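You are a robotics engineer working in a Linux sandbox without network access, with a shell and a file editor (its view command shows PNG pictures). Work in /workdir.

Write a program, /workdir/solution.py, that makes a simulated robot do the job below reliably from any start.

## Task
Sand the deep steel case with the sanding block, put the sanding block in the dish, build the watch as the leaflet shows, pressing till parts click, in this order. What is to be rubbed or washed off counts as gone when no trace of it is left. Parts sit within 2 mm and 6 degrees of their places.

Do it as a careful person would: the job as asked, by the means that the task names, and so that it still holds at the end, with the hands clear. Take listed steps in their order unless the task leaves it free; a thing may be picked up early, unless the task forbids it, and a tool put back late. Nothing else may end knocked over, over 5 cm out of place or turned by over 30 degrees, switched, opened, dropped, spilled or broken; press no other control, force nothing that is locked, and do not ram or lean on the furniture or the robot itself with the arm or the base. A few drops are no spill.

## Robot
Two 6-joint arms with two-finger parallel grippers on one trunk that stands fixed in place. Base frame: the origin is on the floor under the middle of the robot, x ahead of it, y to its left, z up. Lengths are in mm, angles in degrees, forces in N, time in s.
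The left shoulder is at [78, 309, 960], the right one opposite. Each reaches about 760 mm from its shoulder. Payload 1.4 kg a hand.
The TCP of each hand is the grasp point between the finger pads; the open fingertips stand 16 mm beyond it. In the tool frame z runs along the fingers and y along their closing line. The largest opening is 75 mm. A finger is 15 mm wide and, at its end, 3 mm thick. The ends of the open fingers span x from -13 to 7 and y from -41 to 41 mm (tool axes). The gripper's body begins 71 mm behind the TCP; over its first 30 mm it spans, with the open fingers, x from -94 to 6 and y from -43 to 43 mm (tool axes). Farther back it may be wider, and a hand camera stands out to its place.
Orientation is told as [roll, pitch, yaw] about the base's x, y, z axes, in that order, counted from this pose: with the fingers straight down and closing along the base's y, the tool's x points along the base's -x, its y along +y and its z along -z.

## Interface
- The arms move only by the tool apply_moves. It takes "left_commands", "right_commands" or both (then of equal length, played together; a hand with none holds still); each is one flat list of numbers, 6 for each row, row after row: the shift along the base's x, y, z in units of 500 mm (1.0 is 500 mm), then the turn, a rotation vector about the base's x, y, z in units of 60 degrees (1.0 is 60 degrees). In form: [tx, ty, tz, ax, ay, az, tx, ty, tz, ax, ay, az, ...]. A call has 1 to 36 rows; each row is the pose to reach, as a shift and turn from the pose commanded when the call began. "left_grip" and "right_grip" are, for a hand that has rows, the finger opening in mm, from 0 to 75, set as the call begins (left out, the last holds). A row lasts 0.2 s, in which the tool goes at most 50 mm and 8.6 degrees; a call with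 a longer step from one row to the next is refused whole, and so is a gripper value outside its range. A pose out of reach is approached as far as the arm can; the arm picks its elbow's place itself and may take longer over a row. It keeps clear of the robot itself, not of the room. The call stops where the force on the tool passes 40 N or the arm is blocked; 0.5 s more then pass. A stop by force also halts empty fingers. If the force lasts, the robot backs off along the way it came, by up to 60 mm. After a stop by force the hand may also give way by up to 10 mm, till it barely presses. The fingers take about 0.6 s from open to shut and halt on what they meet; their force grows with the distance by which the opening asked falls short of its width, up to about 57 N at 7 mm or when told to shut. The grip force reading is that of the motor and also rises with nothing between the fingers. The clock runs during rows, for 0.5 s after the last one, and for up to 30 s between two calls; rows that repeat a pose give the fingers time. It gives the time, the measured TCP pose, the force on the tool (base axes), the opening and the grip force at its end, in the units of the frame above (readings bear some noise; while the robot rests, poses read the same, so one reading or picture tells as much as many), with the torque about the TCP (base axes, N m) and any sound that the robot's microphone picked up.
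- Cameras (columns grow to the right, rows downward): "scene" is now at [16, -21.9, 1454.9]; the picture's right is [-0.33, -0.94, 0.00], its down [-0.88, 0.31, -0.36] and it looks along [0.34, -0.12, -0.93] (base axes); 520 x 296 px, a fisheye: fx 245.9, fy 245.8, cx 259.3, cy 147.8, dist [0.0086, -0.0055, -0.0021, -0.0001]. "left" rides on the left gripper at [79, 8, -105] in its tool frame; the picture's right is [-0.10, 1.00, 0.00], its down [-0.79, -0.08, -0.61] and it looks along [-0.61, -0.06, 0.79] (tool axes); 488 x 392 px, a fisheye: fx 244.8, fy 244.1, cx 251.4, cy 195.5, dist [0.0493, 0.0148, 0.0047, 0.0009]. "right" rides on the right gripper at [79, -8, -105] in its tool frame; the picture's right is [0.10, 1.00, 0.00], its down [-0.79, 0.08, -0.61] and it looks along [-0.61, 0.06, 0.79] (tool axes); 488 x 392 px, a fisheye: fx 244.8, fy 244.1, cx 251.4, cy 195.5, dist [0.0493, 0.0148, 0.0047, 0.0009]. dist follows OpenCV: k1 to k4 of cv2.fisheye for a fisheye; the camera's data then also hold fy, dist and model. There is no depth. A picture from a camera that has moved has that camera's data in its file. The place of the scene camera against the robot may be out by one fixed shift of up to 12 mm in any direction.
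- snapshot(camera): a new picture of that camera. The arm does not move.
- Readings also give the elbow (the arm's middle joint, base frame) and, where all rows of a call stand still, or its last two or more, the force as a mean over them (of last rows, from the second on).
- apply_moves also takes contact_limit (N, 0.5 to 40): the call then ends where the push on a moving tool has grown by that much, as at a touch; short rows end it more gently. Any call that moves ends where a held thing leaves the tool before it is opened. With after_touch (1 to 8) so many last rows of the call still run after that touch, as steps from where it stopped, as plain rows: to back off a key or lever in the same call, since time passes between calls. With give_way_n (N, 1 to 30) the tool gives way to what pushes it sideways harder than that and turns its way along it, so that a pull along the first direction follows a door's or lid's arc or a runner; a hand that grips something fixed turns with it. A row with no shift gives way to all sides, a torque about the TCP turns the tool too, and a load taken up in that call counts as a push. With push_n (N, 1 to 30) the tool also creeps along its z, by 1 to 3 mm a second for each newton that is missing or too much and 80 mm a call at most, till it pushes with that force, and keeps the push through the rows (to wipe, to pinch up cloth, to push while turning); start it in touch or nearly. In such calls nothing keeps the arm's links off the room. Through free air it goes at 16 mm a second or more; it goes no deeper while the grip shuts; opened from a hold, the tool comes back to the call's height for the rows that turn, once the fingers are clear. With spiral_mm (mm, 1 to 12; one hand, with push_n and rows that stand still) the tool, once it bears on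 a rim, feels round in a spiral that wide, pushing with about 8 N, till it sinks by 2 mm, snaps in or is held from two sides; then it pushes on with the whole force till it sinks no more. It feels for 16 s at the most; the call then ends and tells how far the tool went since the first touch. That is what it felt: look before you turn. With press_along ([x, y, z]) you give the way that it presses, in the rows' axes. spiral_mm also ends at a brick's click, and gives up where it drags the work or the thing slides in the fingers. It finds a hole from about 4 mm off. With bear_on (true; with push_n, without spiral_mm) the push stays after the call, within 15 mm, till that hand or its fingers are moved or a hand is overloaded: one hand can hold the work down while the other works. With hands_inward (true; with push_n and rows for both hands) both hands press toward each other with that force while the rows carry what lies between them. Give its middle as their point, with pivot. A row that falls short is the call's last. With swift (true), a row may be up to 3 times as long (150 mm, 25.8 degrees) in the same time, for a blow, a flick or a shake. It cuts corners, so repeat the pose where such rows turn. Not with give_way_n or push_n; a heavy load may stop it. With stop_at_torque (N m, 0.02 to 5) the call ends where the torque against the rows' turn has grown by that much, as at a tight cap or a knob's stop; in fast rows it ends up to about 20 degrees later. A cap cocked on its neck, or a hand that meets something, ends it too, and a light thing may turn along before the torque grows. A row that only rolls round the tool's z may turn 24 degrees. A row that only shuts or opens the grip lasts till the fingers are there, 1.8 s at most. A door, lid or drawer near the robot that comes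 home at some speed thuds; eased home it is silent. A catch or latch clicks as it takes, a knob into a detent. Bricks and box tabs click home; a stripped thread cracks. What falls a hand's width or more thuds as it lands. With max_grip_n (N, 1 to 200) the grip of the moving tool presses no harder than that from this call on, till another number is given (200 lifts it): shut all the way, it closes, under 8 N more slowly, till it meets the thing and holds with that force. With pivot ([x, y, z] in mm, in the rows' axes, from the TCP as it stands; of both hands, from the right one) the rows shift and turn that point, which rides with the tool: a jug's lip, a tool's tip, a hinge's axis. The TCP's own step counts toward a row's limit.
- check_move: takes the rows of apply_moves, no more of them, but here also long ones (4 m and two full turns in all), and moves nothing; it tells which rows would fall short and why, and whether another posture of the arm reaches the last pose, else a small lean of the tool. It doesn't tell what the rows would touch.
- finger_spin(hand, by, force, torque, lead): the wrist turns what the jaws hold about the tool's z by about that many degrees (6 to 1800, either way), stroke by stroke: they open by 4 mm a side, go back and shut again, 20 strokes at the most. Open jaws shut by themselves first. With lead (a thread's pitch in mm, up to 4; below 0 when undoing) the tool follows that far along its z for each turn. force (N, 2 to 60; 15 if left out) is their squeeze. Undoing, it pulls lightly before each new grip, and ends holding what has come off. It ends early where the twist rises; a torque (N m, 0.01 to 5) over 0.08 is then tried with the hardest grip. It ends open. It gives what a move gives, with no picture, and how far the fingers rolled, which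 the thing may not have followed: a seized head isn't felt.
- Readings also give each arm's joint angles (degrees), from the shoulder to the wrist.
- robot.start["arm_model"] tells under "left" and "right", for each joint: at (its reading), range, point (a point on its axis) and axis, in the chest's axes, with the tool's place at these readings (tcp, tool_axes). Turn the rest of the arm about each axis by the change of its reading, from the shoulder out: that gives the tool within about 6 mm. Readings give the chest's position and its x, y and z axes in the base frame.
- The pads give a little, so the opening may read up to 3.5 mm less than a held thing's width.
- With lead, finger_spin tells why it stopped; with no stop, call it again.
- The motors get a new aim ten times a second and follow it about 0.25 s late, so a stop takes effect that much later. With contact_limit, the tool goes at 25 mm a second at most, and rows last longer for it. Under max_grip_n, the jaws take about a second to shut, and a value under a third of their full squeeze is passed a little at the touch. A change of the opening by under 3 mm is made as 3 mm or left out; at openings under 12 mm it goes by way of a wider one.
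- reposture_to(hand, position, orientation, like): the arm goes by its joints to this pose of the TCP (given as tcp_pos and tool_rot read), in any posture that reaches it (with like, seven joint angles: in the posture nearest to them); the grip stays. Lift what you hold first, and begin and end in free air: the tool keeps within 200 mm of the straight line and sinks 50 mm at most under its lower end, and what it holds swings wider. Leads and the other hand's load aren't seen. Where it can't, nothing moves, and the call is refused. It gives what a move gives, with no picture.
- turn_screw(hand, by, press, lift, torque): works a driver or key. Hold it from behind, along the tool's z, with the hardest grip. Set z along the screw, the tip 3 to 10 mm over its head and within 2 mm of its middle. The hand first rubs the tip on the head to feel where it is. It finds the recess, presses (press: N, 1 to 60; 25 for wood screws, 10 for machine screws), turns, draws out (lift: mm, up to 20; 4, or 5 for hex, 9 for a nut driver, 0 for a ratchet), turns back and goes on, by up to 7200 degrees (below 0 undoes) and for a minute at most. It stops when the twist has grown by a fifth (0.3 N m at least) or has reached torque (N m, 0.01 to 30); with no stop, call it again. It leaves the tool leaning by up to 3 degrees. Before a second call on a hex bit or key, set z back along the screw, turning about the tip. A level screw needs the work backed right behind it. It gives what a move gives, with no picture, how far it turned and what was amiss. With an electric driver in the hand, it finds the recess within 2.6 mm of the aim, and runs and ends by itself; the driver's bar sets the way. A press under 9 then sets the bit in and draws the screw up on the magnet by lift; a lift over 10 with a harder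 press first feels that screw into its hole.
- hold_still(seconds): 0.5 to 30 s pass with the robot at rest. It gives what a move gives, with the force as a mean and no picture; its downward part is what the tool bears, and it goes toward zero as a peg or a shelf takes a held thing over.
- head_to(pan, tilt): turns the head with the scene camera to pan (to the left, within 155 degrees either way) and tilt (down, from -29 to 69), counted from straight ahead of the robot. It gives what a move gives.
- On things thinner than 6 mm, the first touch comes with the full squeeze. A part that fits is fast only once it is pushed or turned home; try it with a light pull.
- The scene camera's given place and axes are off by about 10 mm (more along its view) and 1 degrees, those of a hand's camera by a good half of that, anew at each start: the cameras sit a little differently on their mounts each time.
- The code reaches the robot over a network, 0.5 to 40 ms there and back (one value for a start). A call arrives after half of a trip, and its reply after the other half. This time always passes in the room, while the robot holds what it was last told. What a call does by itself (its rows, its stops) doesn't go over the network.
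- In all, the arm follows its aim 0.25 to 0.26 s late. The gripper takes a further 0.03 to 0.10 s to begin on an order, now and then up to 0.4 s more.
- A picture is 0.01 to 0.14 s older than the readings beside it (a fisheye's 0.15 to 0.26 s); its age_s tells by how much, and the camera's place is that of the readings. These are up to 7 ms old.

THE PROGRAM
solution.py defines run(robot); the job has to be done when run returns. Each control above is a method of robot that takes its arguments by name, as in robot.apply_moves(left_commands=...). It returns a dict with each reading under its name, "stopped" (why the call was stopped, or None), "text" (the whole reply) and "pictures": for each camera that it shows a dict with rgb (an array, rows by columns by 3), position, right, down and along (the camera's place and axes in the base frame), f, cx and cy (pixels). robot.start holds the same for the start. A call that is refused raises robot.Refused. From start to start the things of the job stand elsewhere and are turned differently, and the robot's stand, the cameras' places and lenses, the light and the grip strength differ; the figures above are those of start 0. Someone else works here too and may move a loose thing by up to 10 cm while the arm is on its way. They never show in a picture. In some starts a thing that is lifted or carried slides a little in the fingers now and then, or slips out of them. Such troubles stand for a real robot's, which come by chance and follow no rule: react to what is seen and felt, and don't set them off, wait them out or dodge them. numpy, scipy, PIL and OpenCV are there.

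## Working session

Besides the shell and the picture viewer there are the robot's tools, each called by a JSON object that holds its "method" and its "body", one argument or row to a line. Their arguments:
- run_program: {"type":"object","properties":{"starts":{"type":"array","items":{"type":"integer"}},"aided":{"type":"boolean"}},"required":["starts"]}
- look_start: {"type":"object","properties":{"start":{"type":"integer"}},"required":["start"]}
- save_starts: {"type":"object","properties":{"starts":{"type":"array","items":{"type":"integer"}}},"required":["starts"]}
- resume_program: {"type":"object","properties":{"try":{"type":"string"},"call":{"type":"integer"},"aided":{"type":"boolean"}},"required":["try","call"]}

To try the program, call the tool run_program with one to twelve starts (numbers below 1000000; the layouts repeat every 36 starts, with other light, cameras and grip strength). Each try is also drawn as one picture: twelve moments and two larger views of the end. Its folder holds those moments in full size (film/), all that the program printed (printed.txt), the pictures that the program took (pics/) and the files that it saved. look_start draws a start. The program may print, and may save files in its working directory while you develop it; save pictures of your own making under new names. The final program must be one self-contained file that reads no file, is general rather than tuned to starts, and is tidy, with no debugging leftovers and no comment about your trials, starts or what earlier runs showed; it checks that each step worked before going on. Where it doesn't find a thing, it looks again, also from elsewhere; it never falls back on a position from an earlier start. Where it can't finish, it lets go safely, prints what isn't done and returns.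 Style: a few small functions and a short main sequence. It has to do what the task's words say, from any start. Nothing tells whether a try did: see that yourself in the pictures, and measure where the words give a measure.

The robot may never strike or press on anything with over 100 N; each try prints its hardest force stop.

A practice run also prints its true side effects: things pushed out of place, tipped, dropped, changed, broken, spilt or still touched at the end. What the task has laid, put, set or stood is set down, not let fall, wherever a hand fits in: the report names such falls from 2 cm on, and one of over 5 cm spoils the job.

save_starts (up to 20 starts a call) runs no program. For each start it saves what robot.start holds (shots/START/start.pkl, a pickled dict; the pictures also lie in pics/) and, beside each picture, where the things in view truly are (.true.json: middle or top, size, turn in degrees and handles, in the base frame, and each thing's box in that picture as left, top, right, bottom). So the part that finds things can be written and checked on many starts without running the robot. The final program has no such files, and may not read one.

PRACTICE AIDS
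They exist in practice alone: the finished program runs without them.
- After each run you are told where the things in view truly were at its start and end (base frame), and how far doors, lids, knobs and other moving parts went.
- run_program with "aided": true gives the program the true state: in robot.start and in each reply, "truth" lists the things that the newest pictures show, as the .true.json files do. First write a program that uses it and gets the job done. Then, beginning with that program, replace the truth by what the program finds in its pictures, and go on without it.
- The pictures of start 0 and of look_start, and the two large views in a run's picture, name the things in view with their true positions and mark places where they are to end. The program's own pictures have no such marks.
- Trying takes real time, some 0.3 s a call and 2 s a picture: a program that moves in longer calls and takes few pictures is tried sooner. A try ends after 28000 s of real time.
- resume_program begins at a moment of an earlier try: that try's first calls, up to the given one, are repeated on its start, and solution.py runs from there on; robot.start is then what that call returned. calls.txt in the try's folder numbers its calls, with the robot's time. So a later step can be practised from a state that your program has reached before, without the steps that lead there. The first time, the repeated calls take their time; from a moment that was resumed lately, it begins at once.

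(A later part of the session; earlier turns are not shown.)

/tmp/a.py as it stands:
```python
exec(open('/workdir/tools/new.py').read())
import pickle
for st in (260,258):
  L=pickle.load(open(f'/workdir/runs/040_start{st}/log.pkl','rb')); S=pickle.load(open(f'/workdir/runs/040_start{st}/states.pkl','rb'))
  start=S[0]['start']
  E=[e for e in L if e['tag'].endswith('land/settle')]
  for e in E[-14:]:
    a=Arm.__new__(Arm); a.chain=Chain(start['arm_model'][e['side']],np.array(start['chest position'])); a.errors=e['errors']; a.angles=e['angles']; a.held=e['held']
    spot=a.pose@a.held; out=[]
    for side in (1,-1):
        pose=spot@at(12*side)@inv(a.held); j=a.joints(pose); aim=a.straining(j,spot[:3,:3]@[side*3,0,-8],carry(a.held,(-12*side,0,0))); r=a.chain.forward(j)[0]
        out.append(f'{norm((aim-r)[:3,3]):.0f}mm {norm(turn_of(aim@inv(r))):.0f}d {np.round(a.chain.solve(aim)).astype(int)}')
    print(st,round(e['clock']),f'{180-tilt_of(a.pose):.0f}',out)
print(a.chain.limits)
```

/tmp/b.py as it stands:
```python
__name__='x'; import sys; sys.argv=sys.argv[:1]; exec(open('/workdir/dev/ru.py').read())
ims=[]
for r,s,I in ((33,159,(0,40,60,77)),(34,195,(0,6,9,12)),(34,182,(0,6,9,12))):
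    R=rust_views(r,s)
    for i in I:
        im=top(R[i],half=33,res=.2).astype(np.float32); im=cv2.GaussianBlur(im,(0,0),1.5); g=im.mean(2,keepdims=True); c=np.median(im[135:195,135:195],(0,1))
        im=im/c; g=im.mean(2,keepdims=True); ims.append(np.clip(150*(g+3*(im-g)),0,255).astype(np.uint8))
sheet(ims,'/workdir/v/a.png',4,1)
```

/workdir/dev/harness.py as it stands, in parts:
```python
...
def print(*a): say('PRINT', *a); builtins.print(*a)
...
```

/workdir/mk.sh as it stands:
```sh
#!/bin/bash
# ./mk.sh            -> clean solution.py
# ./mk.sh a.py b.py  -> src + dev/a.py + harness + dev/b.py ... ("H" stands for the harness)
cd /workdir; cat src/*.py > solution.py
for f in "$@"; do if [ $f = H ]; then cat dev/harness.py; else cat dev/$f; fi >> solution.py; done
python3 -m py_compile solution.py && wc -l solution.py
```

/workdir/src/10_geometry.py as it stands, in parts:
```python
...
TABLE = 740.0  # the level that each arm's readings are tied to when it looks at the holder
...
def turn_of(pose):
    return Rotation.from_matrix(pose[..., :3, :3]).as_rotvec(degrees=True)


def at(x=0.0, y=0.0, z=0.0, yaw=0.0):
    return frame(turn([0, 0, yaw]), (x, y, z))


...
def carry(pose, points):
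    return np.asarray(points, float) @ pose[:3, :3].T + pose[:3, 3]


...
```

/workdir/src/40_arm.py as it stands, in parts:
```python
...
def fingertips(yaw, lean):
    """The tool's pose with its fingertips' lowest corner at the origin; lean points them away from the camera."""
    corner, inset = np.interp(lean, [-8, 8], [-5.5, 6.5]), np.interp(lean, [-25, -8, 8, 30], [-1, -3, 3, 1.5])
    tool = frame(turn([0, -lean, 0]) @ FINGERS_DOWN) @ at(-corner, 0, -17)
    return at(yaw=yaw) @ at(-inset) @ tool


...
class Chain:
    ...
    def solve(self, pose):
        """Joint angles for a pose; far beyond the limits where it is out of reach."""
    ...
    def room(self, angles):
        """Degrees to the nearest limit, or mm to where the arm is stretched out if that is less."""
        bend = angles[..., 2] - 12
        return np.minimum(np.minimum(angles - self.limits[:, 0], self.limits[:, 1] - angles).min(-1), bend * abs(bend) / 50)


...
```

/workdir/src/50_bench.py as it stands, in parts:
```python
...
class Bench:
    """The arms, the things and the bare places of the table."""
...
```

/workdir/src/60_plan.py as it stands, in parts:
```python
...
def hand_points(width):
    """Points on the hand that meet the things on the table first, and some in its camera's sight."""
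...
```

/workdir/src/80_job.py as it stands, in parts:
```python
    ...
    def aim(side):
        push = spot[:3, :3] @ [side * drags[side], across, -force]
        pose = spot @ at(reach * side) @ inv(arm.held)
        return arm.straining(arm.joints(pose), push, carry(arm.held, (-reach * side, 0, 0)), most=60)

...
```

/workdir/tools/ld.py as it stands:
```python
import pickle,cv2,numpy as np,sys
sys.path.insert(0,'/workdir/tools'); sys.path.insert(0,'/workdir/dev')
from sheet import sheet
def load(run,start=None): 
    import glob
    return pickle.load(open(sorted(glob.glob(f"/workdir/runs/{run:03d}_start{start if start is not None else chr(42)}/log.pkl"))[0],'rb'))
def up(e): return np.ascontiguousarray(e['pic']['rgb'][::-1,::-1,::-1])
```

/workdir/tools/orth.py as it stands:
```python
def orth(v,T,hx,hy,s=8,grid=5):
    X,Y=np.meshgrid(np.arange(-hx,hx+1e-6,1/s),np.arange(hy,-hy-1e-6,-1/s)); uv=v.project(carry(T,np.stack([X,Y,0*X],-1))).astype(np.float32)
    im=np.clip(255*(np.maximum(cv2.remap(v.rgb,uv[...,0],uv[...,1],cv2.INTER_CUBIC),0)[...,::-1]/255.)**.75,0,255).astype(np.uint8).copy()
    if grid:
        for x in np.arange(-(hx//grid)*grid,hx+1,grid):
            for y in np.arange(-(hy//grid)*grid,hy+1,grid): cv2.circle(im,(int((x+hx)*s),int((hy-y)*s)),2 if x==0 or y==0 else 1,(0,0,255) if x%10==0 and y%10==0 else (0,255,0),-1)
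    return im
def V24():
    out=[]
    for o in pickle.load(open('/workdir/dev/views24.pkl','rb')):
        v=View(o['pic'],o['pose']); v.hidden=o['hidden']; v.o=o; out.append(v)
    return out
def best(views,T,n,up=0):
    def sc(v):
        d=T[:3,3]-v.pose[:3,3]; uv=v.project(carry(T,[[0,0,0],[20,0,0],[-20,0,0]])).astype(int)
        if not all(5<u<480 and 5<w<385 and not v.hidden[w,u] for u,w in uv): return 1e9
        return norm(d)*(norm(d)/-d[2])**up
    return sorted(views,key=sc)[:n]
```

```bash
cd /workdir && W=190 ./lg 42 293 'STEP 9' 110 1 'arrive\|detect parts\|detect strap r\|detect dish\|detect tail\|detect sand\|! fit_\|PRINT\|> fit_s\|> straig'
```

```text
 471.6 STEP 9 @274
 480.4 look #50 left (-24.5 -15.3 75.3 y-104.6 t8.0) holder 0.90 shift [0.5 0.2 -0.5]
 480.4 case (0.5 0.2 21.7 y1.5 t0.0) T[2 0 22..33 y-91 t0] E[0.5 0.2 -0.4 2.5d]
 480.4 > take buckle strap [0 3.5 3.5 7 7] [] @277
 480.4 route buckle strap left tool (-178.3 -39.4 20.3 y179.6 t13.9) lean 14 goal 0 cpu 0.1
 488.8 detect buckle strap ok #51 0.54 q 0.85 next [] (-217.5 -37.8 0.4 y-0.7 t0.5) T[-173 -39 0..4 y179 t0] E[-2.1 0.6 0.8 0.3d]
 488.8 look #51 left (-181.1 -38.5 45.9 y-179.9 t13.9) holder 0.00 shift [0 0 0.1]
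 488.8 detect buckle strap any ok #51 0.54 q 0.85 next [0] (-217.5 -37.8 0.4 y-0.7 t0.5) T[-173 -39 0..4 y179 t0] E[-2.1 0.6 0.8 0.3d]
 488.8 route buckle strap left tool (-179.3 -38.3 20.3 y179.3 t13.5) lean 14 goal 0 cpu 0.1
 491.7 TEXT ["left hand out of reach, approached as far as the arm can: row 2 (row 2: the arm would meet the robot's body; short by 3 mm and 1 degrees)"] [-0.6, 2.0, -0.6] width 29.5
 491.7 ! take Trouble('the left arm was stopped')
 500.9 look #52 left (-24.8 -19.6 77.6 y-105.3 t8.3) holder 0.93 shift [-0.5 -1.1 -0.1]
 500.9 case (0.5 0.2 21.7 y1 t0.0) T[2 0 22..33 y-91 t0] E[0.5 0.2 -0.4 2.0d]
 500.9 > take buckle strap [0 3.5 3.5 7 7] [] @285
 500.9 route buckle strap left tool (-164.4 -38.5 19.5 y179.3 t1.5) lean 2 goal 0 cpu 0.1
 508 TEXT ["left hand out of reach, approached as far as the arm can: row 30 (row 30: the arm would meet the robot's body; short by 5 mm and 2 degrees)"] [0.6, -1.1, -0.7] width 30.2
 508 ! take Trouble('the left arm was stopped on its way')
 516.2 look #53 left (-25.3 -19.7 80.1 y-105.8 t8.1) holder 0.94 shift [0 -0.1 -0.4]
 516.2 case (0.5 0.2 21.7 y1 t0.0) T[2 0 22..33 y-91 t0] E[0.5 0.2 -0.4 2.0d]
 516.2 > take buckle strap [0 3.5 3.5 7 7] [] @289
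 516.2 route buckle strap right tool (-147.1 -38.8 19.6 y-0.7 t2.5) lean 2 goal 0 cpu 0.1
 543 look #54 right (-147 -38.8 47.2 y-0.8 t2.4) holder 0.26 shift [0 0 0]
 543 detect buckle strap any ok #54 0.85 q 0.92 next [0.58] (-216.1 -38.7 0.8 y-0.6 t0.6) T[-173 -39 0..4 y179 t0] E[-0.6 -0.1 1.3 0.4d]
 543 route buckle strap right tool (-145.7 -39.4 20.2 y-0.6 t2.6) lean 2 goal 0 cpu 0.1
 561.2 detect buckle strap ok #55 0.78 q 0.84 next [] (-215.7 -39.1 0.6 y-0.8 t0.3) T[-173 -39 0..4 y179 t0] E[-0.2 -0.7 0.8 0.2d]
 561.2 look #55 right (-144.8 -38.5 10.9 y-0.8 t2.6) holder 0.05 shift [0 0 0]
 577.5 detect buckle strap ok #56 0.79 q 0.85 next [] (-215.7 -39 0.5 y-0.8 t0.3) T[-173 -39 0..4 y179 t0] E[-0.2 -0.5 0.7 0.2d]
 577.5 look #56 right (-143.7 -39.7 10.5 y-0.9 t2.5) holder 0.06 shift [0.3 -0.2 0.1]
 594 detect buckle strap ok #57 0.76 q 0.82 next [] (-215.7 -39.1 0.4 y-0.8 t0.1) T[-173 -39 0..4 y179 t0] E[-0.2 -0.7 0.3 0.2d]
 594 look #57 right (-144.8 -39.3 10.8 y-1 t2.1) holder 0.06 shift [-0.1 0 0]
 600.4 detect buckle strap ok #58 0.76 q 0.82 next [] (-215.8 -38.9 0.4 y-0.8 t0.5) T[-173 -39 0..4 y179 t0] E[-0.3 -0.5 0.8 0.2d]
 600.4 look #58 right (-145.3 -40.6 10.3 y-1 t1.8) holder 0.07 shift [0 0 0]
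 607.5 > search buckle strap @346
 614.2 look #59 right (-196.1 -37.7 125.9 y-0.1 t7.5) holder 0.77 shift [-0.1 0.2 -0]
 614.2 detect buckle strap any ok #59 0.68 q 0.80 next [0.51] (-215.1 -38.9 0 y-0.4 t0.5) T[-173 -39 0..4 y179 t0] E[0.4 -0.2 -0.3 0.6d]
 614.2 ! take Trouble('the fingers missed the buckle strap')
 627.3 look #60 right (23.6 -11.2 88.5 y-59.5 t13.6) holder 0.80 shift [0.3 2.5 -1]
 627.3 case (0.5 0.2 21.7 y0 t0.0) T[2 0 22..33 y-91 t0] E[0.5 0.2 -0.4 1.0d]
 627.3 > take buckle strap [0 3.5 3.5 7 7] [] @354
 627.3 route buckle strap left tool (-191 -39.1 19.5 y179.6 t20.5) lean 20 goal 0 cpu 0.1
 657.2 look #61 left (-195.3 -40.8 50.7 y179.5 t20.0) holder 0.00 shift [0 0 0]
 657.2 detect buckle strap any ok #61 0.56 q 0.89 next [0.04] (-219.7 -39.2 0.6 y-0.8 t0.2) T[-173 -39 0..4 y179 t0] E[-4.2 -0.8 0.5 0.2d]
 657.2 route buckle strap right tool (-149 -40.1 19 y-0.8 t1.9) lean 2 goal 0 cpu 0.1
 685.4 look #62 right (-147.9 -39.4 48.4 y-0.6 t1.8) holder 0.26 shift [0 0 0]
 685.4 detect buckle strap any ok #62 0.82 q 0.89 next [0.56] (-216.2 -36.7 0.5 y-0.4 t0.5) T[-173 -39 0..4 y179 t0] E[-0.7 2 0.9 0.6d]
 685.4 route buckle strap right tool (-145.7 -37.2 19.7 y-0.4 t2.5) lean 2 goal 0 cpu 0.1
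 703.9 detect buckle strap ok #63 0.78 q 0.84 next [] (-215.2 -37.7 0.1 y-0.6 t0.2) T[-173 -39 0..4 y179 t0] E[0.3 0.9 0 0.4d]
 703.9 look #63 right (-144.2 -36.1 10 y-0.4 t2.2) holder 0.02 shift [0 0 0]
 720.3 detect buckle strap ok #64 0.79 q 0.85 next [] (-215.6 -37.5 -0.3 y-0.5 t0.4) T[-173 -39 0..4 y179 t0] E[-0.1 1.1 0 0.5d]
 720.3 look #64 right (-144.1 -37.6 9.6 y-0.4 t1.9) holder 0.06 shift [0 -0.1 0]
 736.7 detect buckle strap ok #65 0.79 q 0.85 next [] (-215.3 -37.6 -0.1 y-0.5 t0.4) T[-173 -39 0..4 y179 t0] E[0.2 1 0.3 0.5d]
 736.7 look #65 right (-145.4 -38 9.9 y-0.7 t2.2) holder 0.05 shift [0 -0.1 0]
 743.5 detect buckle strap ok #66 0.83 q 0.89 next [] (-215.5 -37.7 -0.1 y-0.6 t0.1) T[-173 -39 0..4 y179 t0] E[0 0.8 -0.1 0.4d]
 743.5 look #66 right (-144 -39.4 9.7 y-0.6 t2.0) holder 0.05 shift [0 0 0]
 750.4 > search buckle strap @417
 757.2 look #67 right (-195.3 -38.7 123.8 y0 t7.5) holder 0.78 shift [0.3 -0.5 0]
 757.2 detect buckle strap any ok #67 0.70 q 0.82 next [0.46] (-214.5 -37.1 0 y-0.4 t0.3) T[-173 -39 0..4 y179 t0] E[1 1.5 -0.2 0.6d]
 757.2 ! take Trouble('the fingers missed the buckle strap')
 769.8 look #68 right (21.7 -14 88.8 y-59.5 t13.7) holder 0.79 shift [0.2 0.5 0.1]
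 769.8 case (0.5 0.2 21.7 y0 t0.0) T[2 0 22..33 y-91 t0] E[0.5 0.2 -0.4 1.0d]
 769.8 > take buckle strap [0 3.5 3.5 7 7] [] @425
 769.8 route buckle strap left tool (-190.5 -37.3 19.6 y179.6 t20.3) lean 20 goal 0 cpu 0.1
 799.6 look #69 left (-195.7 -37.5 50.6 y179.7 t19.9) holder 0.00 shift [-0.1 0 0]
 799.6 detect buckle strap any ok #69 0.54 q 0.87 next [0.05] (-219.8 -39.1 0.7 y-0.7 t0.1) T[-173 -39 0..4 y179 t0] E[-4.3 -0.7 0.6 0.3d]
 799.6 route buckle strap right tool (-149.1 -40 19.1 y-0.7 t1.9) lean 2 goal 0 cpu 0.1
 827.9 look #70 right (-149.1 -38.5 47.5 y-0.5 t1.5) holder 0.25 shift [0 0 0]
 827.9 detect buckle strap any ok #70 0.83 q 0.89 next [0.51] (-215.7 -36.9 0.4 y-0.4 t0.4) T[-173 -39 0..4 y179 t0] E[-0.3 1.8 0.7 0.6d]
 827.9 route buckle strap right tool (-153.2 -37.3 19.4 y-0.4 t2.4) lean 2 goal 0 cpu 0.1
 846.2 detect buckle strap ok #71 0.77 q 0.85 next [] (-215.2 -37.7 0 y-0.5 t0.3) T[-173 -39 0..4 y179 t0] E[0.3 1 0.2 0.5d]
 846.2 look #71 right (-152.1 -37 10.1 y-0.4 t2.3) holder 0.05 shift [0 0 0]
 862.6 detect buckle strap ok #72 0.73 q 0.81 next [] (-214.8 -37.7 -0.1 y-0.5 t0.2) T[-173 -39 0..4 y179 t0] E[0.7 0.9 0 0.5d]
 862.6 look #72 right (-152.7 -38.8 9.9 y-0.4 t1.9) holder 0.05 shift [-0.1 0.1 -0]
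 879.2 detect buckle strap ok #73 0.78 q 0.85 next [] (-214.9 -37.8 0 y-0.5 t0.3) T[-173 -39 0..4 y179 t0] E[0.6 0.8 0.2 0.5d]
 879.2 look #73 right (-151.7 -38 10.1 y-0.3 t1.7) holder 0.05 shift [0 0 0]
 885.7 detect buckle strap ok #74 0.75 q 0.83 next [] (-215.1 -37.4 0 y-0.7 t0.3) T[-173 -39 0..4 y179 t0] E[0.4 1.1 0.2 0.3d]
 885.7 look #74 right (-152.1 -39 10.1 y-0.5 t2.1) holder 0.05 shift [0 -0.1 0]
 887.4 TEXT ["right hand out of reach, approached as far as the arm can: row 3 (row 3: the arm would meet the robot's body; short by 4 mm and 0 degrees)"] [0.2, -0.8, 9.8] width 28.8
 892.6 > search buckle strap @488
 899.2 look #75 right (-193.9 -41 115.4 y0.2 t7.8) holder 0.87 shift [-0.1 -0.6 -0.2]
 899.2 detect buckle strap any ok #75 0.77 q 0.87 next [0.5] (-214.5 -38 0.2 y-0.2 t0.4) T[-173 -39 0..4 y179 t0] E[1 0.8 -0.1 0.8d]
 899.2 ! take Trouble('the fingers missed the buckle strap')
 912.6 look #76 right (23 -15.3 89.1 y-59.8 t13.9) holder 0.78 shift [0.3 0.7 0.1]
 912.6 case (0.5 0.2 21.7 y-0.5 t0.0) T[2 0 22..33 y-91 t0] E[0.5 0.1 -0.4 0.5d]
 912.6 > take buckle strap [0 3.5 3.5 7 7] [] @496
 912.6 route buckle strap left tool (-190.5 -38.1 19.8 y179.8 t20.4) lean 20 goal 0 cpu 0.1
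 942.5 look #77 left (-194.8 -39.7 51.1 y179.8 t20.2) holder 0.00 shift [0 0 0]
 942.5 detect buckle strap any ok #77 0.58 q 0.89 next [0] (-220 -39.2 0.5 y-0.7 t0.2) T[-173 -39 0..4 y179 t0] E[-4.5 -0.8 0.3 0.3d]
 942.5 route buckle strap right tool (-149.2 -40.1 18.8 y-0.7 t1.8) lean 2 goal 0 cpu 0.1
 970.6 look #78 right (-149 -39.9 48.1 y-0.8 t2.1) holder 0.26 shift [0 0 -0.1]
 970.6 detect buckle strap any ok #78 0.84 q 0.91 next [0.64] (-216 -36.9 0.2 y-0.4 t0.3) T[-173 -39 0..4 y179 t0] E[-0.5 1.8 0.5 0.6d]
 970.6 route buckle strap right tool (-153.4 -37.3 19.1 y-0.4 t2.3) lean 2 goal 0 cpu 0.1
 978.9 detect buckle strap ok #79 0.77 q 0.85 next [] (-214.9 -37.9 0.4 y-0.4 t0.3) T[-173 -39 0..4 y179 t0] E[0.5 0.8 0.6 0.6d]
 978.9 look #79 right (-151.4 -36.6 3.9 y-0.6 t2.5) holder 0.04 shift [0 0 0]
 985.5 detect buckle strap ok #80 0.78 q 0.87 next [] (-215.1 -37.5 0.2 y-0.6 t0.2) T[-173 -39 0..4 y179 t0] E[0.4 1.1 0.4 0.4d]
 985.5 look #80 right (-152.6 -38.5 3.8 y-0.5 t2.2) holder 0.02 shift [0 0 0]
 991.5 > search buckle strap @523
 997.9 look #81 right (-194.7 -37.8 126.9 y-0.1 t7.9) holder 0.82 shift [0 -0.5 -0.2]
 997.9 detect buckle strap any ok #81 0.63 q 0.75 next [0.47] (-214.8 -37.9 0.1 y0.7 t0.2) T[-173 -38 0..4 y-179 t0] E[0.7 0.6 -0.1 -0.3d]
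 997.9 ! take Trouble('the fingers missed the buckle strap')
1010.1 look #82 right (20.9 -14.8 91.3 y-59.8 t14.1) holder 0.77 shift [0.2 0.6 0.1]
1010.1 case (0.5 0.2 21.7 y0 t0.0) T[2 0 22..33 y-91 t0] E[0.5 0.2 -0.4 1.0d]
1010.1 > take buckle strap [0 3.5 3.5 7 7] [] @531
1010.1 route buckle strap right tool (-143.7 -37.1 19 y0.7 t7.8) lean 8 goal 0 cpu 0.1
1019.4 look #83 right (-142.3 -35.7 47.5 y0.2 t7.9) holder 0.62 shift [-0.1 0 0]
1019.4 detect buckle strap any ok #83 0.76 q 0.98 next [0.5] (-145.1 8.2 0.3 y0.7 t0.1) T[-103 6 0..4 y-180 t0] E[0.4 2.6 0.3 0.7d]
1019.4 route buckle strap right tool (-114.1 8.5 19.6 y0.7 t8.0) lean 8 goal 0 cpu 0.2
1025.7 look #84 right (-113 8.5 51.3 y0.4 t8.0) holder 0.90 shift [0 0 0]
1025.7 detect buckle strap any ok #84 0.69 q 0.84 next [0.45] (-145.2 7.4 -0.2 y0.5 t0.4) T[-103 6 0..4 y-180 t0] E[0.3 1.8 -0.5 0.5d]
1025.7 route buckle strap right tool (-114 7.7 18.8 y0.5 t7.6) lean 8 goal 0 cpu 0.2
1034 detect buckle strap ok #85 0.64 q 0.87 next [] (-144.1 7 0 y0.3 t0.2) T[-103 6 0..4 y-180 t0] E[1.4 1.3 0.1 0.3d]
```

```bash
cd /workdir && W=190 ./lg 42 293 'look #54' 22 1 'detect parts\|detect strap r\|detect dish\|detect tail\|detect sand' | grep arrive | head -5; cat > dev/e_body.py <<'E'

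def run(robot):
    import pickle
    b=Bench(robot); R=[]
    for arm in b.arms:
        s=1 if arm.side=='left' else -1
        for y in (-90*s,50*s,200*s):
          for yaw in (0,180,90,-90,45,-45):
            for lean in (-15,2,20,35):
              for z in (1.5,):
                last=None
                def test(x):
                    pose=at(x,y,TABLE+z)@fingertips(yaw,lean)
                    if arm.chain.room(arm.chain.solve(pose))<2: return 'limit',pose
                    up=at(z=120)@pose
                    rows=[float(n) for aim in (up,pose) for n in (*(aim[:3,3]-arm.aim[:3,3])/500,*turn_of(aim@inv(arm.aim))/60)]
                    try: return robot.check_move(**{arm.side+'_commands':rows,arm.side+'_grip':30})['text'],pose
                    except robot.Refused as e: return 'refused '+str(e),pose
                lo,hi=170,362; t,p=test(hi)
                if len(R)<1: print(t)
                if 'short' in t or 'limit' in t or 'refused' in t: R.append((arm.side,y,yaw,lean,None,t,p)); continue
                why=''
                for _ in range(6):
                    x=(lo+hi)/2; t,p=test(x)
                    if 'short by' in t or 'limit' in t or 'refused' in t: lo=x; why=t
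                    else: hi=x
                R.append((arm.side,y,yaw,lean,hi,why,at(hi,y,TABLE+z)@fingertips(yaw,lean)))
    pickle.dump(R,open('body.pkl','wb'))
E
./mk.sh e_body.py
```

```text
 550.3 arrive [0.6 0.8 6.7] F [-0.3, 1.2, 5.3]
 555.2 arrive [0.3 0 6.8] F [-0.7, 0.9, 5.0]
 560.1 arrive [0.4 1.1 6.7] F [-0.4, 0.2, 5.3]
 566.6 arrive [0.4 1.1 7.1] F [-0.1, 0.6, 5.9]
 571.5 arrive [0.8 1.1 7.1] F [0.6, 1.1, 5.8]
1612 solution.py
```

{"method": "run_program", "body": {
  "starts": [293],
  "aided": true
}}

```text
start 293: the program ran to its end; ended at 5 s after 464 calls; force stops 0; side effects: none; picture: runs/050_start293/film.png
truly, at the start (base frame, mm): sanding block middle [347.0, -32.0, 751.0], turned -97.0 degrees; deep steel case middle [422.0, -50.0, 768.0], turned -90.0 degrees; dish top [420.0, -249.0, 744.0], turned 4.0 degrees; movement ring middle [406.0, 166.0, 759.0], turned -76.0 degrees; dial movement middle [423.0, 98.0, 760.0], turned -146.0 degrees; domed watch glass middle [352.0, 153.0, 759.0], turned -76.0 degrees; fluted bezel middle [369.0, 85.0, 760.0], turned -76.0 degrees; buckle strap middle [247.0, -89.0, 742.0], turned 179.0 degrees; tail strap middle [312.0, -166.0, 759.0], turned -94.0 degrees; strap rest middle [290.0, -166.0, 748.0], turned -94.0 degrees; watch parts board middle [387.0, 125.0, 749.0], turned -76.0 degrees; dish middle [420.0, -249.0, 747.0], turned 4.0 degrees; watch leaflet middle [643.0, -121.0, 873.0], turned -80.0 degrees; red tin middle [340.0, -495.0, 752.0], turned -80.0 degrees
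truly, at the end (base frame, mm): sanding block middle [347.0, -32.0, 751.0], turned -97.0 degrees; deep steel case middle [422.0, -50.0, 768.0], turned -90.0 degrees; dish top [420.0, -249.0, 744.0], turned 4.0 degrees; movement ring middle [406.0, 166.0, 759.0], turned -76.0 degrees; dial movement middle [423.0, 98.0, 760.0], turned -146.0 degrees; domed watch glass middle [352.0, 153.0, 759.0], turned -76.0 degrees; fluted bezel middle [369.0, 85.0, 760.0], turned -76.0 degrees; buckle strap middle [247.0, -89.0, 742.0], turned 179.0 degrees; tail strap middle [312.0, -166.0, 759.0], turned -94.0 degrees; strap rest middle [290.0, -166.0, 748.0], turned -94.0 degrees; watch parts board middle [387.0, 125.0, 749.0], turned -76.0 degrees; dish middle [420.0, -249.0, 747.0], turned 4.0 degrees; watch leaflet middle [643.0, -121.0, 873.0], turned -80.0 degrees; red tin middle [340.0, -495.0, 752.0], turned -80.0 degrees
limit
```

```bash
cd /workdir && cat > dev/b1.py <<'E'
exec(open('/workdir/tools/new.py').read())
R=pickle.load(open(sys.argv[1],'rb'))
print(len(R),{r[5][:150] for r in R if r[4] is None and r[5]!='limit'}.__repr__()[:700])
for side,y,yaw,lean,x,why,pose in R:
    if x is None: continue
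    pts=carry(pose,hand_points(30)); low=pts[pts[:,2]<880]; k=low[:,0].argmin(); j=pts[:,0].argmin()
    print(side[0],y,yaw,lean,x,'body' if 'body' in why else why[:40],np.round(low[k]),np.round(pts[j]))
E
python3 dev/b1.py runs/050_start293/body.pkl | head -70
```

```text
144 {'right hand would fall short: row 1, 2 (row 1: the arm would meet the other arm; short by 78.0 mm and 36.0 degrees; another posture of the arm reaches ', 'right hand would fall short: row 1, 2 (row 1: the arm would meet the other arm; short by 63.0 mm and 18.0 degrees; no clear posture reaches the last p', 'left hand would fall short: row 1, 2 (row 1: the arm would meet the other arm; short by 79.0 mm and 19.0 degrees; another posture of the arm reaches t', 'right hand would fall short: row 1, 2 (row 1: the arm would meet the other arm; short by 184.0 mm and 31.0 degrees; no clear posture reaches the last ', 'left hand would fall short: row 1, 2 (row 1: the arm would meet the other arm; sho
l -90 45 -15 296.0 left hand would fall short: row 1 (row 1 [ 225. -121.  874.] [ 225. -121.  874.]
l 50 0 -15 176.0 body [104.  22. 874.] [104.  22. 874.]
l 50 0 2 173.0  [ 68.  22. 880.] [ 68.  22. 880.]
l 50 0 20 305.0 body [165.  22. 843.] [165.  22. 843.]
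l 50 0 35 326.0 body [166.  22. 804.] [166.  22. 804.]
l 50 -90 2 227.0 body [182.   6. 820.] [182.   6. 820.]
l 50 -90 20 230.0 body [185. -16. 848.] [185. -16. 848.]
l 50 -90 35 230.0 body [185.  13. 862.] [185.  13. 862.]
l 50 45 -15 203.0 body [132.  19. 874.] [132.  19. 874.]
l 50 45 2 215.0 body [121.  -4. 880.] [121.  -4. 880.]
l 50 45 20 278.0 body [160. -29. 843.] [160. -29. 843.]
l 50 45 35 293.0 body [160. -44. 804.] [160. -44. 804.]
l 50 -45 2 215.0 body [121. 104. 880.] [121. 104. 880.]
l 50 -45 20 263.0 body [145. 129. 843.] [145. 129. 843.]
l 50 -45 35 278.0 body [145. 144. 804.] [145. 144. 804.]
l 200 0 -15 176.0 body [104. 172. 874.] [104. 172. 874.]
l 200 0 2 200.0 body [ 95. 172. 880.] [ 95. 172. 880.]
l 200 0 20 305.0 body [165. 172. 843.] [165. 172. 843.]
l 200 0 35 326.0 body [166. 172. 804.] [166. 172. 804.]
l 200 90 -15 230.0 body [185. 260. 806.] [185. 260. 806.]
l 200 90 2 227.0 body [182. 244. 820.] [182. 244. 820.]
l 200 90 20 317.0 limit [272. 266. 848.] [272. 266. 848.]
l 200 -90 -15 230.0 body [185. 140. 806.] [185. 140. 806.]
l 200 -90 2 230.0 body [185. 156. 820.] [185. 156. 820.]
l 200 -90 20 230.0 body [185. 134. 848.] [185. 134. 848.]
l 200 -90 35 230.0 body [185. 163. 862.] [185. 163. 862.]
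l 200 45 -15 203.0 body [132. 169. 874.] [132. 169. 874.]
l 200 45 2 215.0 body [121. 146. 880.] [121. 146. 880.]
l 200 45 20 278.0 body [160. 121. 843.] [160. 121. 843.]
l 200 45 35 293.0 body [160. 106. 804.] [160. 106. 804.]
l 200 -45 -15 203.0 body [132. 231. 874.] [132. 231. 874.]
l 200 -45 2 215.0 body [121. 254. 880.] [121. 254. 880.]
l 200 -45 20 263.0 body [145. 279. 843.] [145. 279. 843.]
l 200 -45 35 278.0 body [145. 294. 804.] [145. 294. 804.]
r -50 0 -15 236.0 right hand would fall short: row 1 (row  [164. -78. 874.] [164. -78. 874.]
r -50 0 2 296.0 right hand would fall short: row 1 (row  [191. -78. 880.] [191. -78. 880.]
r -50 0 20 353.0 right hand would fall short: row 1 (row  [213. -78. 843.] [213. -78. 843.]
r -50 90 20 317.0 right hand would fall short: row 1, 2 (r [272.  16. 848.] [272.  16. 848.]
r -50 90 35 227.0 body [182. -13. 862.] [182. -13. 862.]
r -50 45 20 335.0 right hand would fall short: row 2 (row  [ 217. -129.  843.] [ 217. -129.  843.]
r -50 45 35 278.0 body [ 145. -144.  804.] [ 145. -144.  804.]
r -50 -45 -15 203.0 body [132. -19. 874.] [132. -19. 874.]
r -50 -45 2 215.0 body [121.   4. 880.] [121.   4. 880.]
r -200 0 -15 173.0  [ 101. -228.  874.] [ 101. -228.  874.]
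r -200 0 2 200.0 body [  95. -228.  880.] [  95. -228.  880.]
r -200 0 20 305.0 body [ 165. -228.  843.] [ 165. -228.  843.]
r -200 0 35 326.0 body [ 166. -228.  804.] [ 166. -228.  804.]
r -200 90 -15 230.0 body [ 185. -140.  806.] [ 185. -140.  806.]
r -200 90 2 227.0 body [ 182. -156.  820.] [ 182. -156.  820.]
r -200 90 20 227.0 body [ 182. -134.  848.] [ 182. -134.  848.]
r -200 90 35 227.0 body [ 182. -163.  862.] [ 182. -163.  862.]
r -200 -90 -15 230.0 body [ 185. -260.  806.] [ 185. -260.  806.]
r -200 -90 2 227.0 body [ 182. -244.  820.] [ 182. -244.  820.]
r -200 -90 20 317.0 limit [ 272. -266.  848.] [ 272. -266.  848.]
r -200 45 -15 203.0 body [ 132. -231.  874.] [ 132. -231.  874.]
r -200 45 2 215.0 body [ 121. -254.  880.] [ 121. -254.  880.]
r -200 45 20 263.0 body [ 145. -279.  843.] [ 145. -279.  843.]
r -200 45 35 278.0 body [ 145. -294.  804.] [ 145. -294.  804.]
r -200 -45 -15 203.0 body [ 132. -169.  874.] [ 132. -169.  874.]
r -200 -45 2 215.0 body [ 121. -146.  880.] [ 121. -146.  880.]
r -200 -45 20 278.0 body [ 160. -121.  843.] [ 160. -121.  843.]
r -200 -45 35 293.0 body [ 160. -106.  804.] [ 160. -106.  804.]
```

```bash
cd /workdir && cat dev/o6.py; cat dev/o4.py | head -40; cat src/20*; grep -n "CELL\|def cells\|def level\|def height_map\|def resting" -A3 src/3*.py | head -90
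```

```text
import sys; A=sys.argv[1:]; sys.argv=sys.argv[:1]
exec(open('/workdir/dev/o4.py').read())
from multiprocessing import Pool
def one(n):
    b,T=true_bench(n); C=b.case.pose; out=[]
    for p in b.round_parts:
        if p.pose is None: out.append('?'); continue
        if p is b.dial: pl=C@at(z=p.drop)@p.seat[None]
        else: pl=C@at(z=p.drop)@turns(p.seat)
        out.append(p.name.split()[-1][:4]+' '+tell(b,p,pl).replace(' x0','').replace(' x-0','').replace(' x1','').replace(' x-1',''))
    rolls=np.array([0,7,-7,14,-14])
    for s in b.straps:
        if s.pose is not None: out.append(f'{s.name[:4]} '+tell(b,s,C@at(z=s.drop)@s.seat@np.array([frame(turn([r,0,0])) for r in rolls]),abs(rolls)/2))
    return f'{n} {np.round(C[:2,3]).astype(int)} '+' | '.join(out)
import os
for n in range(int(A[0]),36,int(A[1])): print(one(n),flush=True)
# offline planner test on the true layouts: which holds / relays the planner picks
__name__='x'; exec(open('/workdir/dev/prof.py').read()); from lay import layout
def true_bench(n):
    T=layout(n); f=Arm.find_mount; Arm.find_mount=lambda a,p:None
    b=Bench(type('R',(),{'start':_START0})); Arm.find_mount=f
    for t in b.things[1:]:
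        t.pose=true_pose(t.name,T)
    for t in b.trays: 
        if t.pose is not None: t.pose=levelled(t.pose,TABLE)
    b.bare[:]=(GRID[...,0]>170)&(GRID[...,0]<b.holder.pose[0,3]+70)&(abs(GRID[...,1])<400)&(cv2.dilate(height_map(b.others(None)),np.ones((3,3)))==0)
    for t in b.straps:
        if t.pose is not None: t.pose=resting(t,t.pose,height_map([o for o in b.others(t) if o not in b.straps]))
    return b,T
def tell(b,thing,places,extra=0.,then=()):
    try:
        arm,hold,goal=route(b,thing,places,extra,then); tool=thing.pose@hold; lean=-np.degrees(np.arcsin(hold[2,0]))
        c=pose_costs(arm,tool[None],thing.width+9,b.heights(thing))[0]
        if not isinstance(goal,int): return f'{arm.side[0]} l{lean:.0f} c{c:.0f} RELAY'
        return f'{arm.side[0]} l{lean:.0f} x{carry(hold,TIP)[0]:.0f} c{c:.0f} e{arm.joints(tool)[2]:.0f}/{arm.joints(places[goal]@hold)[2]:.0f}'
    except Trouble as t: return 'NONE'
if len(sys.argv)>1:
  for n in (range(36) if sys.argv[1]=='all' else map(int,sys.argv[1:])):
    b,T=true_bench(n); C=b.case.pose; rolls=np.array([0,7,-7,14,-14]); out=[]
    miss=[t.name for t in b.things if t.pose is None]
    if b.block.pose is not None:
        F=C@at(x=10)@ON_RIM; later=[*F]+([] if b.dish.pose is None else [b.dish.pose@IN_DISH]); rad=lambda q:(ON_RIM[q,:,:2,0]@polar(1,QUARTERS[q]))**2
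        out.append('blk '+tell(b,b.block,F[0],rad(0),later))
        try:
            arm,hold,_=route(b,b.block,F[0],rad(0),later); H=b.heights(b.block)
            cs=[pose_costs(arm,L@hold,33,H)+(rad(q) if q<4 else 0) for q,L in enumerate(later)]
            out[-1]+=' '+' '.join(f'{c.min():.0f}@{c.argmin()*30%180}' for c in cs)
        except Trouble: pass
    for s in b.straps:
        if s.pose is not None: out.append(f'{s.name[:4]} t{tilt_of(s.pose):.0f}/{T[s.name]["tilt"]} '+tell(b,s,C@at(z=s.drop)@s.seat@np.array([frame(turn([r,0,0])) for r in rolls]),abs(rolls)/2))
    print(n,np.round(C[:2,3]).astype(int),' | '.join(out),miss or '')

# ------------------------------------------------------------------ shapes

# How the colour changes from outside an edge to inside it
YELLOW, WOOD, BLUE, WHITE = (.5, .5, -1), (.7, 0, -.7), (-.8, 0, .4), (0, .2, .6)
LIGHT, DARK, PLATE, LEATHER = (.33, .33, .33), (-.33, -.33, -.33), (0, 0, -1), (.7, -1, -.1)
STEEL, LUG, CHINA, GOLD, EITHER = (-.5, -.5, 1), (-.3, -.3, 1), (.7, .2, -.3), (.6, .4, -.2), (0, 0, 0)
VEIL = (130, 135, 130)  # not a change, but the colour that the glass draws its background to


def prism_edges(outline, foot, top, rim=None, crease=None, base=None, gap=2.5):
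    """Samples of a prism's top outline, of its top edges seen from the front and of its foot.

    Each row holds a point, its tangent, two normals (the edge shows where just one of them faces
    the camera), the way out and the colour change.
    """
    rows = []
    for start, end in zip(outline, np.roll(outline, -1, 0)):
        along = np.r_[(end - start) / norm(end - start), 0]
        out = np.cross(along, UP)
        count = max(1, round(norm(end - start) / gap))
        for share in (np.arange(count) + .5) / count:
            point = start + share * (end - start)
            kinds = ((top, UP, out, out + UP, rim), (top, UP, -out, out, crease), (foot, out, -UP, out - UP, base))
            rows += [[*point, z, *along, *one, *other, *way, *colour]
                     for z, one, other, way, colour in kinds if colour]
    return np.reshape(rows, (-1, 18))


def flat_edges(outline, z, colour, gap=2.5):
    """Samples of an outline that is drawn on a level face."""
    return prism_edges(outline, z, z, colour, colour, gap=gap)


def line_edges(start, end, z, colour, half_width=.7):
    """Samples of both sides of a thin line on a level face."""
    side = np.subtract(end, start)[::-1] * [1, -1] * half_width / norm(np.subtract(end, start))
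    return flat_edges(np.array([start + side, end + side, end - side, start - side]), z, colour, 2)


def moved(edges, pose):
    return np.c_[carry(pose, edges[:, :3]), edges[:, 3:15] @ np.kron(np.eye(4), pose[:3, :3].T), edges[:, 15:]]


class Prism:
    """A convex solid, given by its outline (counterclockwise) and heights, and the edges it shows."""

    def __init__(self, outline, foot, top, *colours, **options):
        self.edges = prism_edges(outline, foot, top, *colours, **options)
        self.corners = np.array([[*point, z] for point in outline for z in (foot, top)])
        out = (np.roll(outline, -1, 0) - outline) @ [[0, -1], [1, 0]]
        out /= norm(out, axis=1)[:, None]
        self.normals = np.vstack([UP, -UP, np.c_[out, np.zeros(len(out))]])
        self.offsets = np.r_[top, -foot, (out * outline).sum(1)]

    def hides(self, points, eye, grow):
        """Which points have this solid between them and the eye."""
        height = points @ self.normals.T - self.offsets - grow
        rate = (eye - points) @ self.normals.T
        cross = -height / np.where(abs(rate) < 1e-9, 1e-9, rate)
        enter = np.where(rate < 0, cross, 0).max(1, initial=0)
        return enter < np.where(rate >= 0, cross, 1).min(1, initial=1)


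def spots(outline, gap=5):
    """Points along an outline."""
    return prism_edges(outline, 0, 0, EITHER, gap=gap)[:, :2]


class Thing:
    """A rigid thing. Its frame lies in its foot; pose is None until it is found.

    It is searched at these yaws by its looks, which are (material, outline) pairs at the given height,
    and by the outlines around it, which are free of the first of those materials. A guess of its pose
    may be off by span (mm, mm, degrees).
    """

    def __init__(self, name, solids, marks=(), looks=(), around=(), height=0.0, yaws=(0,), levels=(0,), span=(7, 7, 6)):
        self.name, self.solids = name, solids
        self.edges = np.vstack([solid.edges for solid in solids] + list(marks))
        self.corners = np.reshape([corner for solid in solids for corner in solid.corners], (-1, 3))
        self.looks = [(material, spots(outline), True) for material, outline in looks]
        self.looks += [(looks[0][0], spots(outline), False) for outline in around]
        self.height, self.yaws, self.levels, self.span = height, yaws, levels, span
        self.centre = (self.corners.min(0, initial=99) + self.corners.max(0, initial=-99)) / 2
        self.pose = None

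    @property
    def middle(self):
        return carry(self.pose, self.centre)

    def covers(self, points):
        """Which points lie in its bounding box or just over it."""
        return (abs(carry(inv(self.pose), points) - self.centre) < np.ptp(self.corners, axis=0) / 2 + (0, 0, 8)).all(1)


class Part(Thing):
    """A thing to be gripped, with this width and force, at one of its grips (frames for the fingertips).

    The fingers may sink so far below a grip. A part of the watch has a seat on the case. It is let go
    by drop above that, and comes down from so far aside (along its x) as it needs to clear the bezel.
    """

    def __init__(self, *shape, width, grips, force=15, sink=0.0, seat=None, drop=0.0, aside=0.0, **search):
        super().__init__(*shape, **search)
        self.width, self.grips, self.force, self.sink = width, grips, force, sink
        self.seat, self.drop, self.aside = seat, drop, aside
src/35_search.py:5:CELL = 2.0
src/35_search.py:6:GRID = np.stack(np.meshgrid(np.arange(100, 800, CELL), np.arange(-650, 550, CELL), indexing="ij"), -1)
src/35_search.py-7-
src/35_search.py-8-
src/35_search.py:9:def cells(points):
src/35_search.py-10-    """Indices of the map's cells under these points."""
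src/35_search.py:11:    index = np.clip((points[..., :2] - GRID[0, 0]) / CELL + .5, 0, np.subtract(GRID.shape[:2], 1)).astype(int)
src/35_search.py-12-    return index[..., 0], index[..., 1]
src/35_search.py-13-
src/35_search.py-14-
src/35_search.py:15:def level(z):
src/35_search.py-16-    return np.dstack([GRID, np.full(GRID.shape[:2], z)])
src/35_search.py-17-
src/35_search.py-18-
--
src/35_search.py:46:    offsets = CELL * (np.arange(-14, 15)[:, None] + 1j * np.arange(-14, 15))
src/35_search.py-47-    band = np.exp(-(abs(offsets) - radius) ** 2 / 4)
src/35_search.py-48-    return fftconvolve(directions, band / band.sum() * np.exp(-1j * order * np.angle(offsets)), "same").real
src/35_search.py-49-
--
src/35_search.py:81:def height_map(things):
src/35_search.py-82-    """How high these things stand over the table."""
src/35_search.py-83-    heights = np.zeros(GRID.shape[:2], np.float32)
src/35_search.py-84-    solids = [carry(thing.pose, solid.corners) for thing in things for solid in thing.solids]
--
src/35_search.py:86:        outline = np.round((corners[:, 1::-1] - GRID[0, 0, ::-1]) / CELL * 16).astype(np.int32)
src/35_search.py-87-        cv2.fillConvexPoly(heights, cv2.convexHull(outline), max(corners[1::2, 2].mean() - TABLE, 1), shift=4)
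src/35_search.py-88-    return heights
src/35_search.py-89-
--
src/35_search.py:91:def resting(thing, pose, heights):
src/35_search.py-92-    """The pose in which the thing rests on these heights, under or over its given one."""
src/35_search.py-93-    middle = thing.edges[:, :2].mean(0)
src/35_search.py-94-    sole = np.vstack([(thing.edges[:, :2] - middle) * share for share in (.5, .95)])
```

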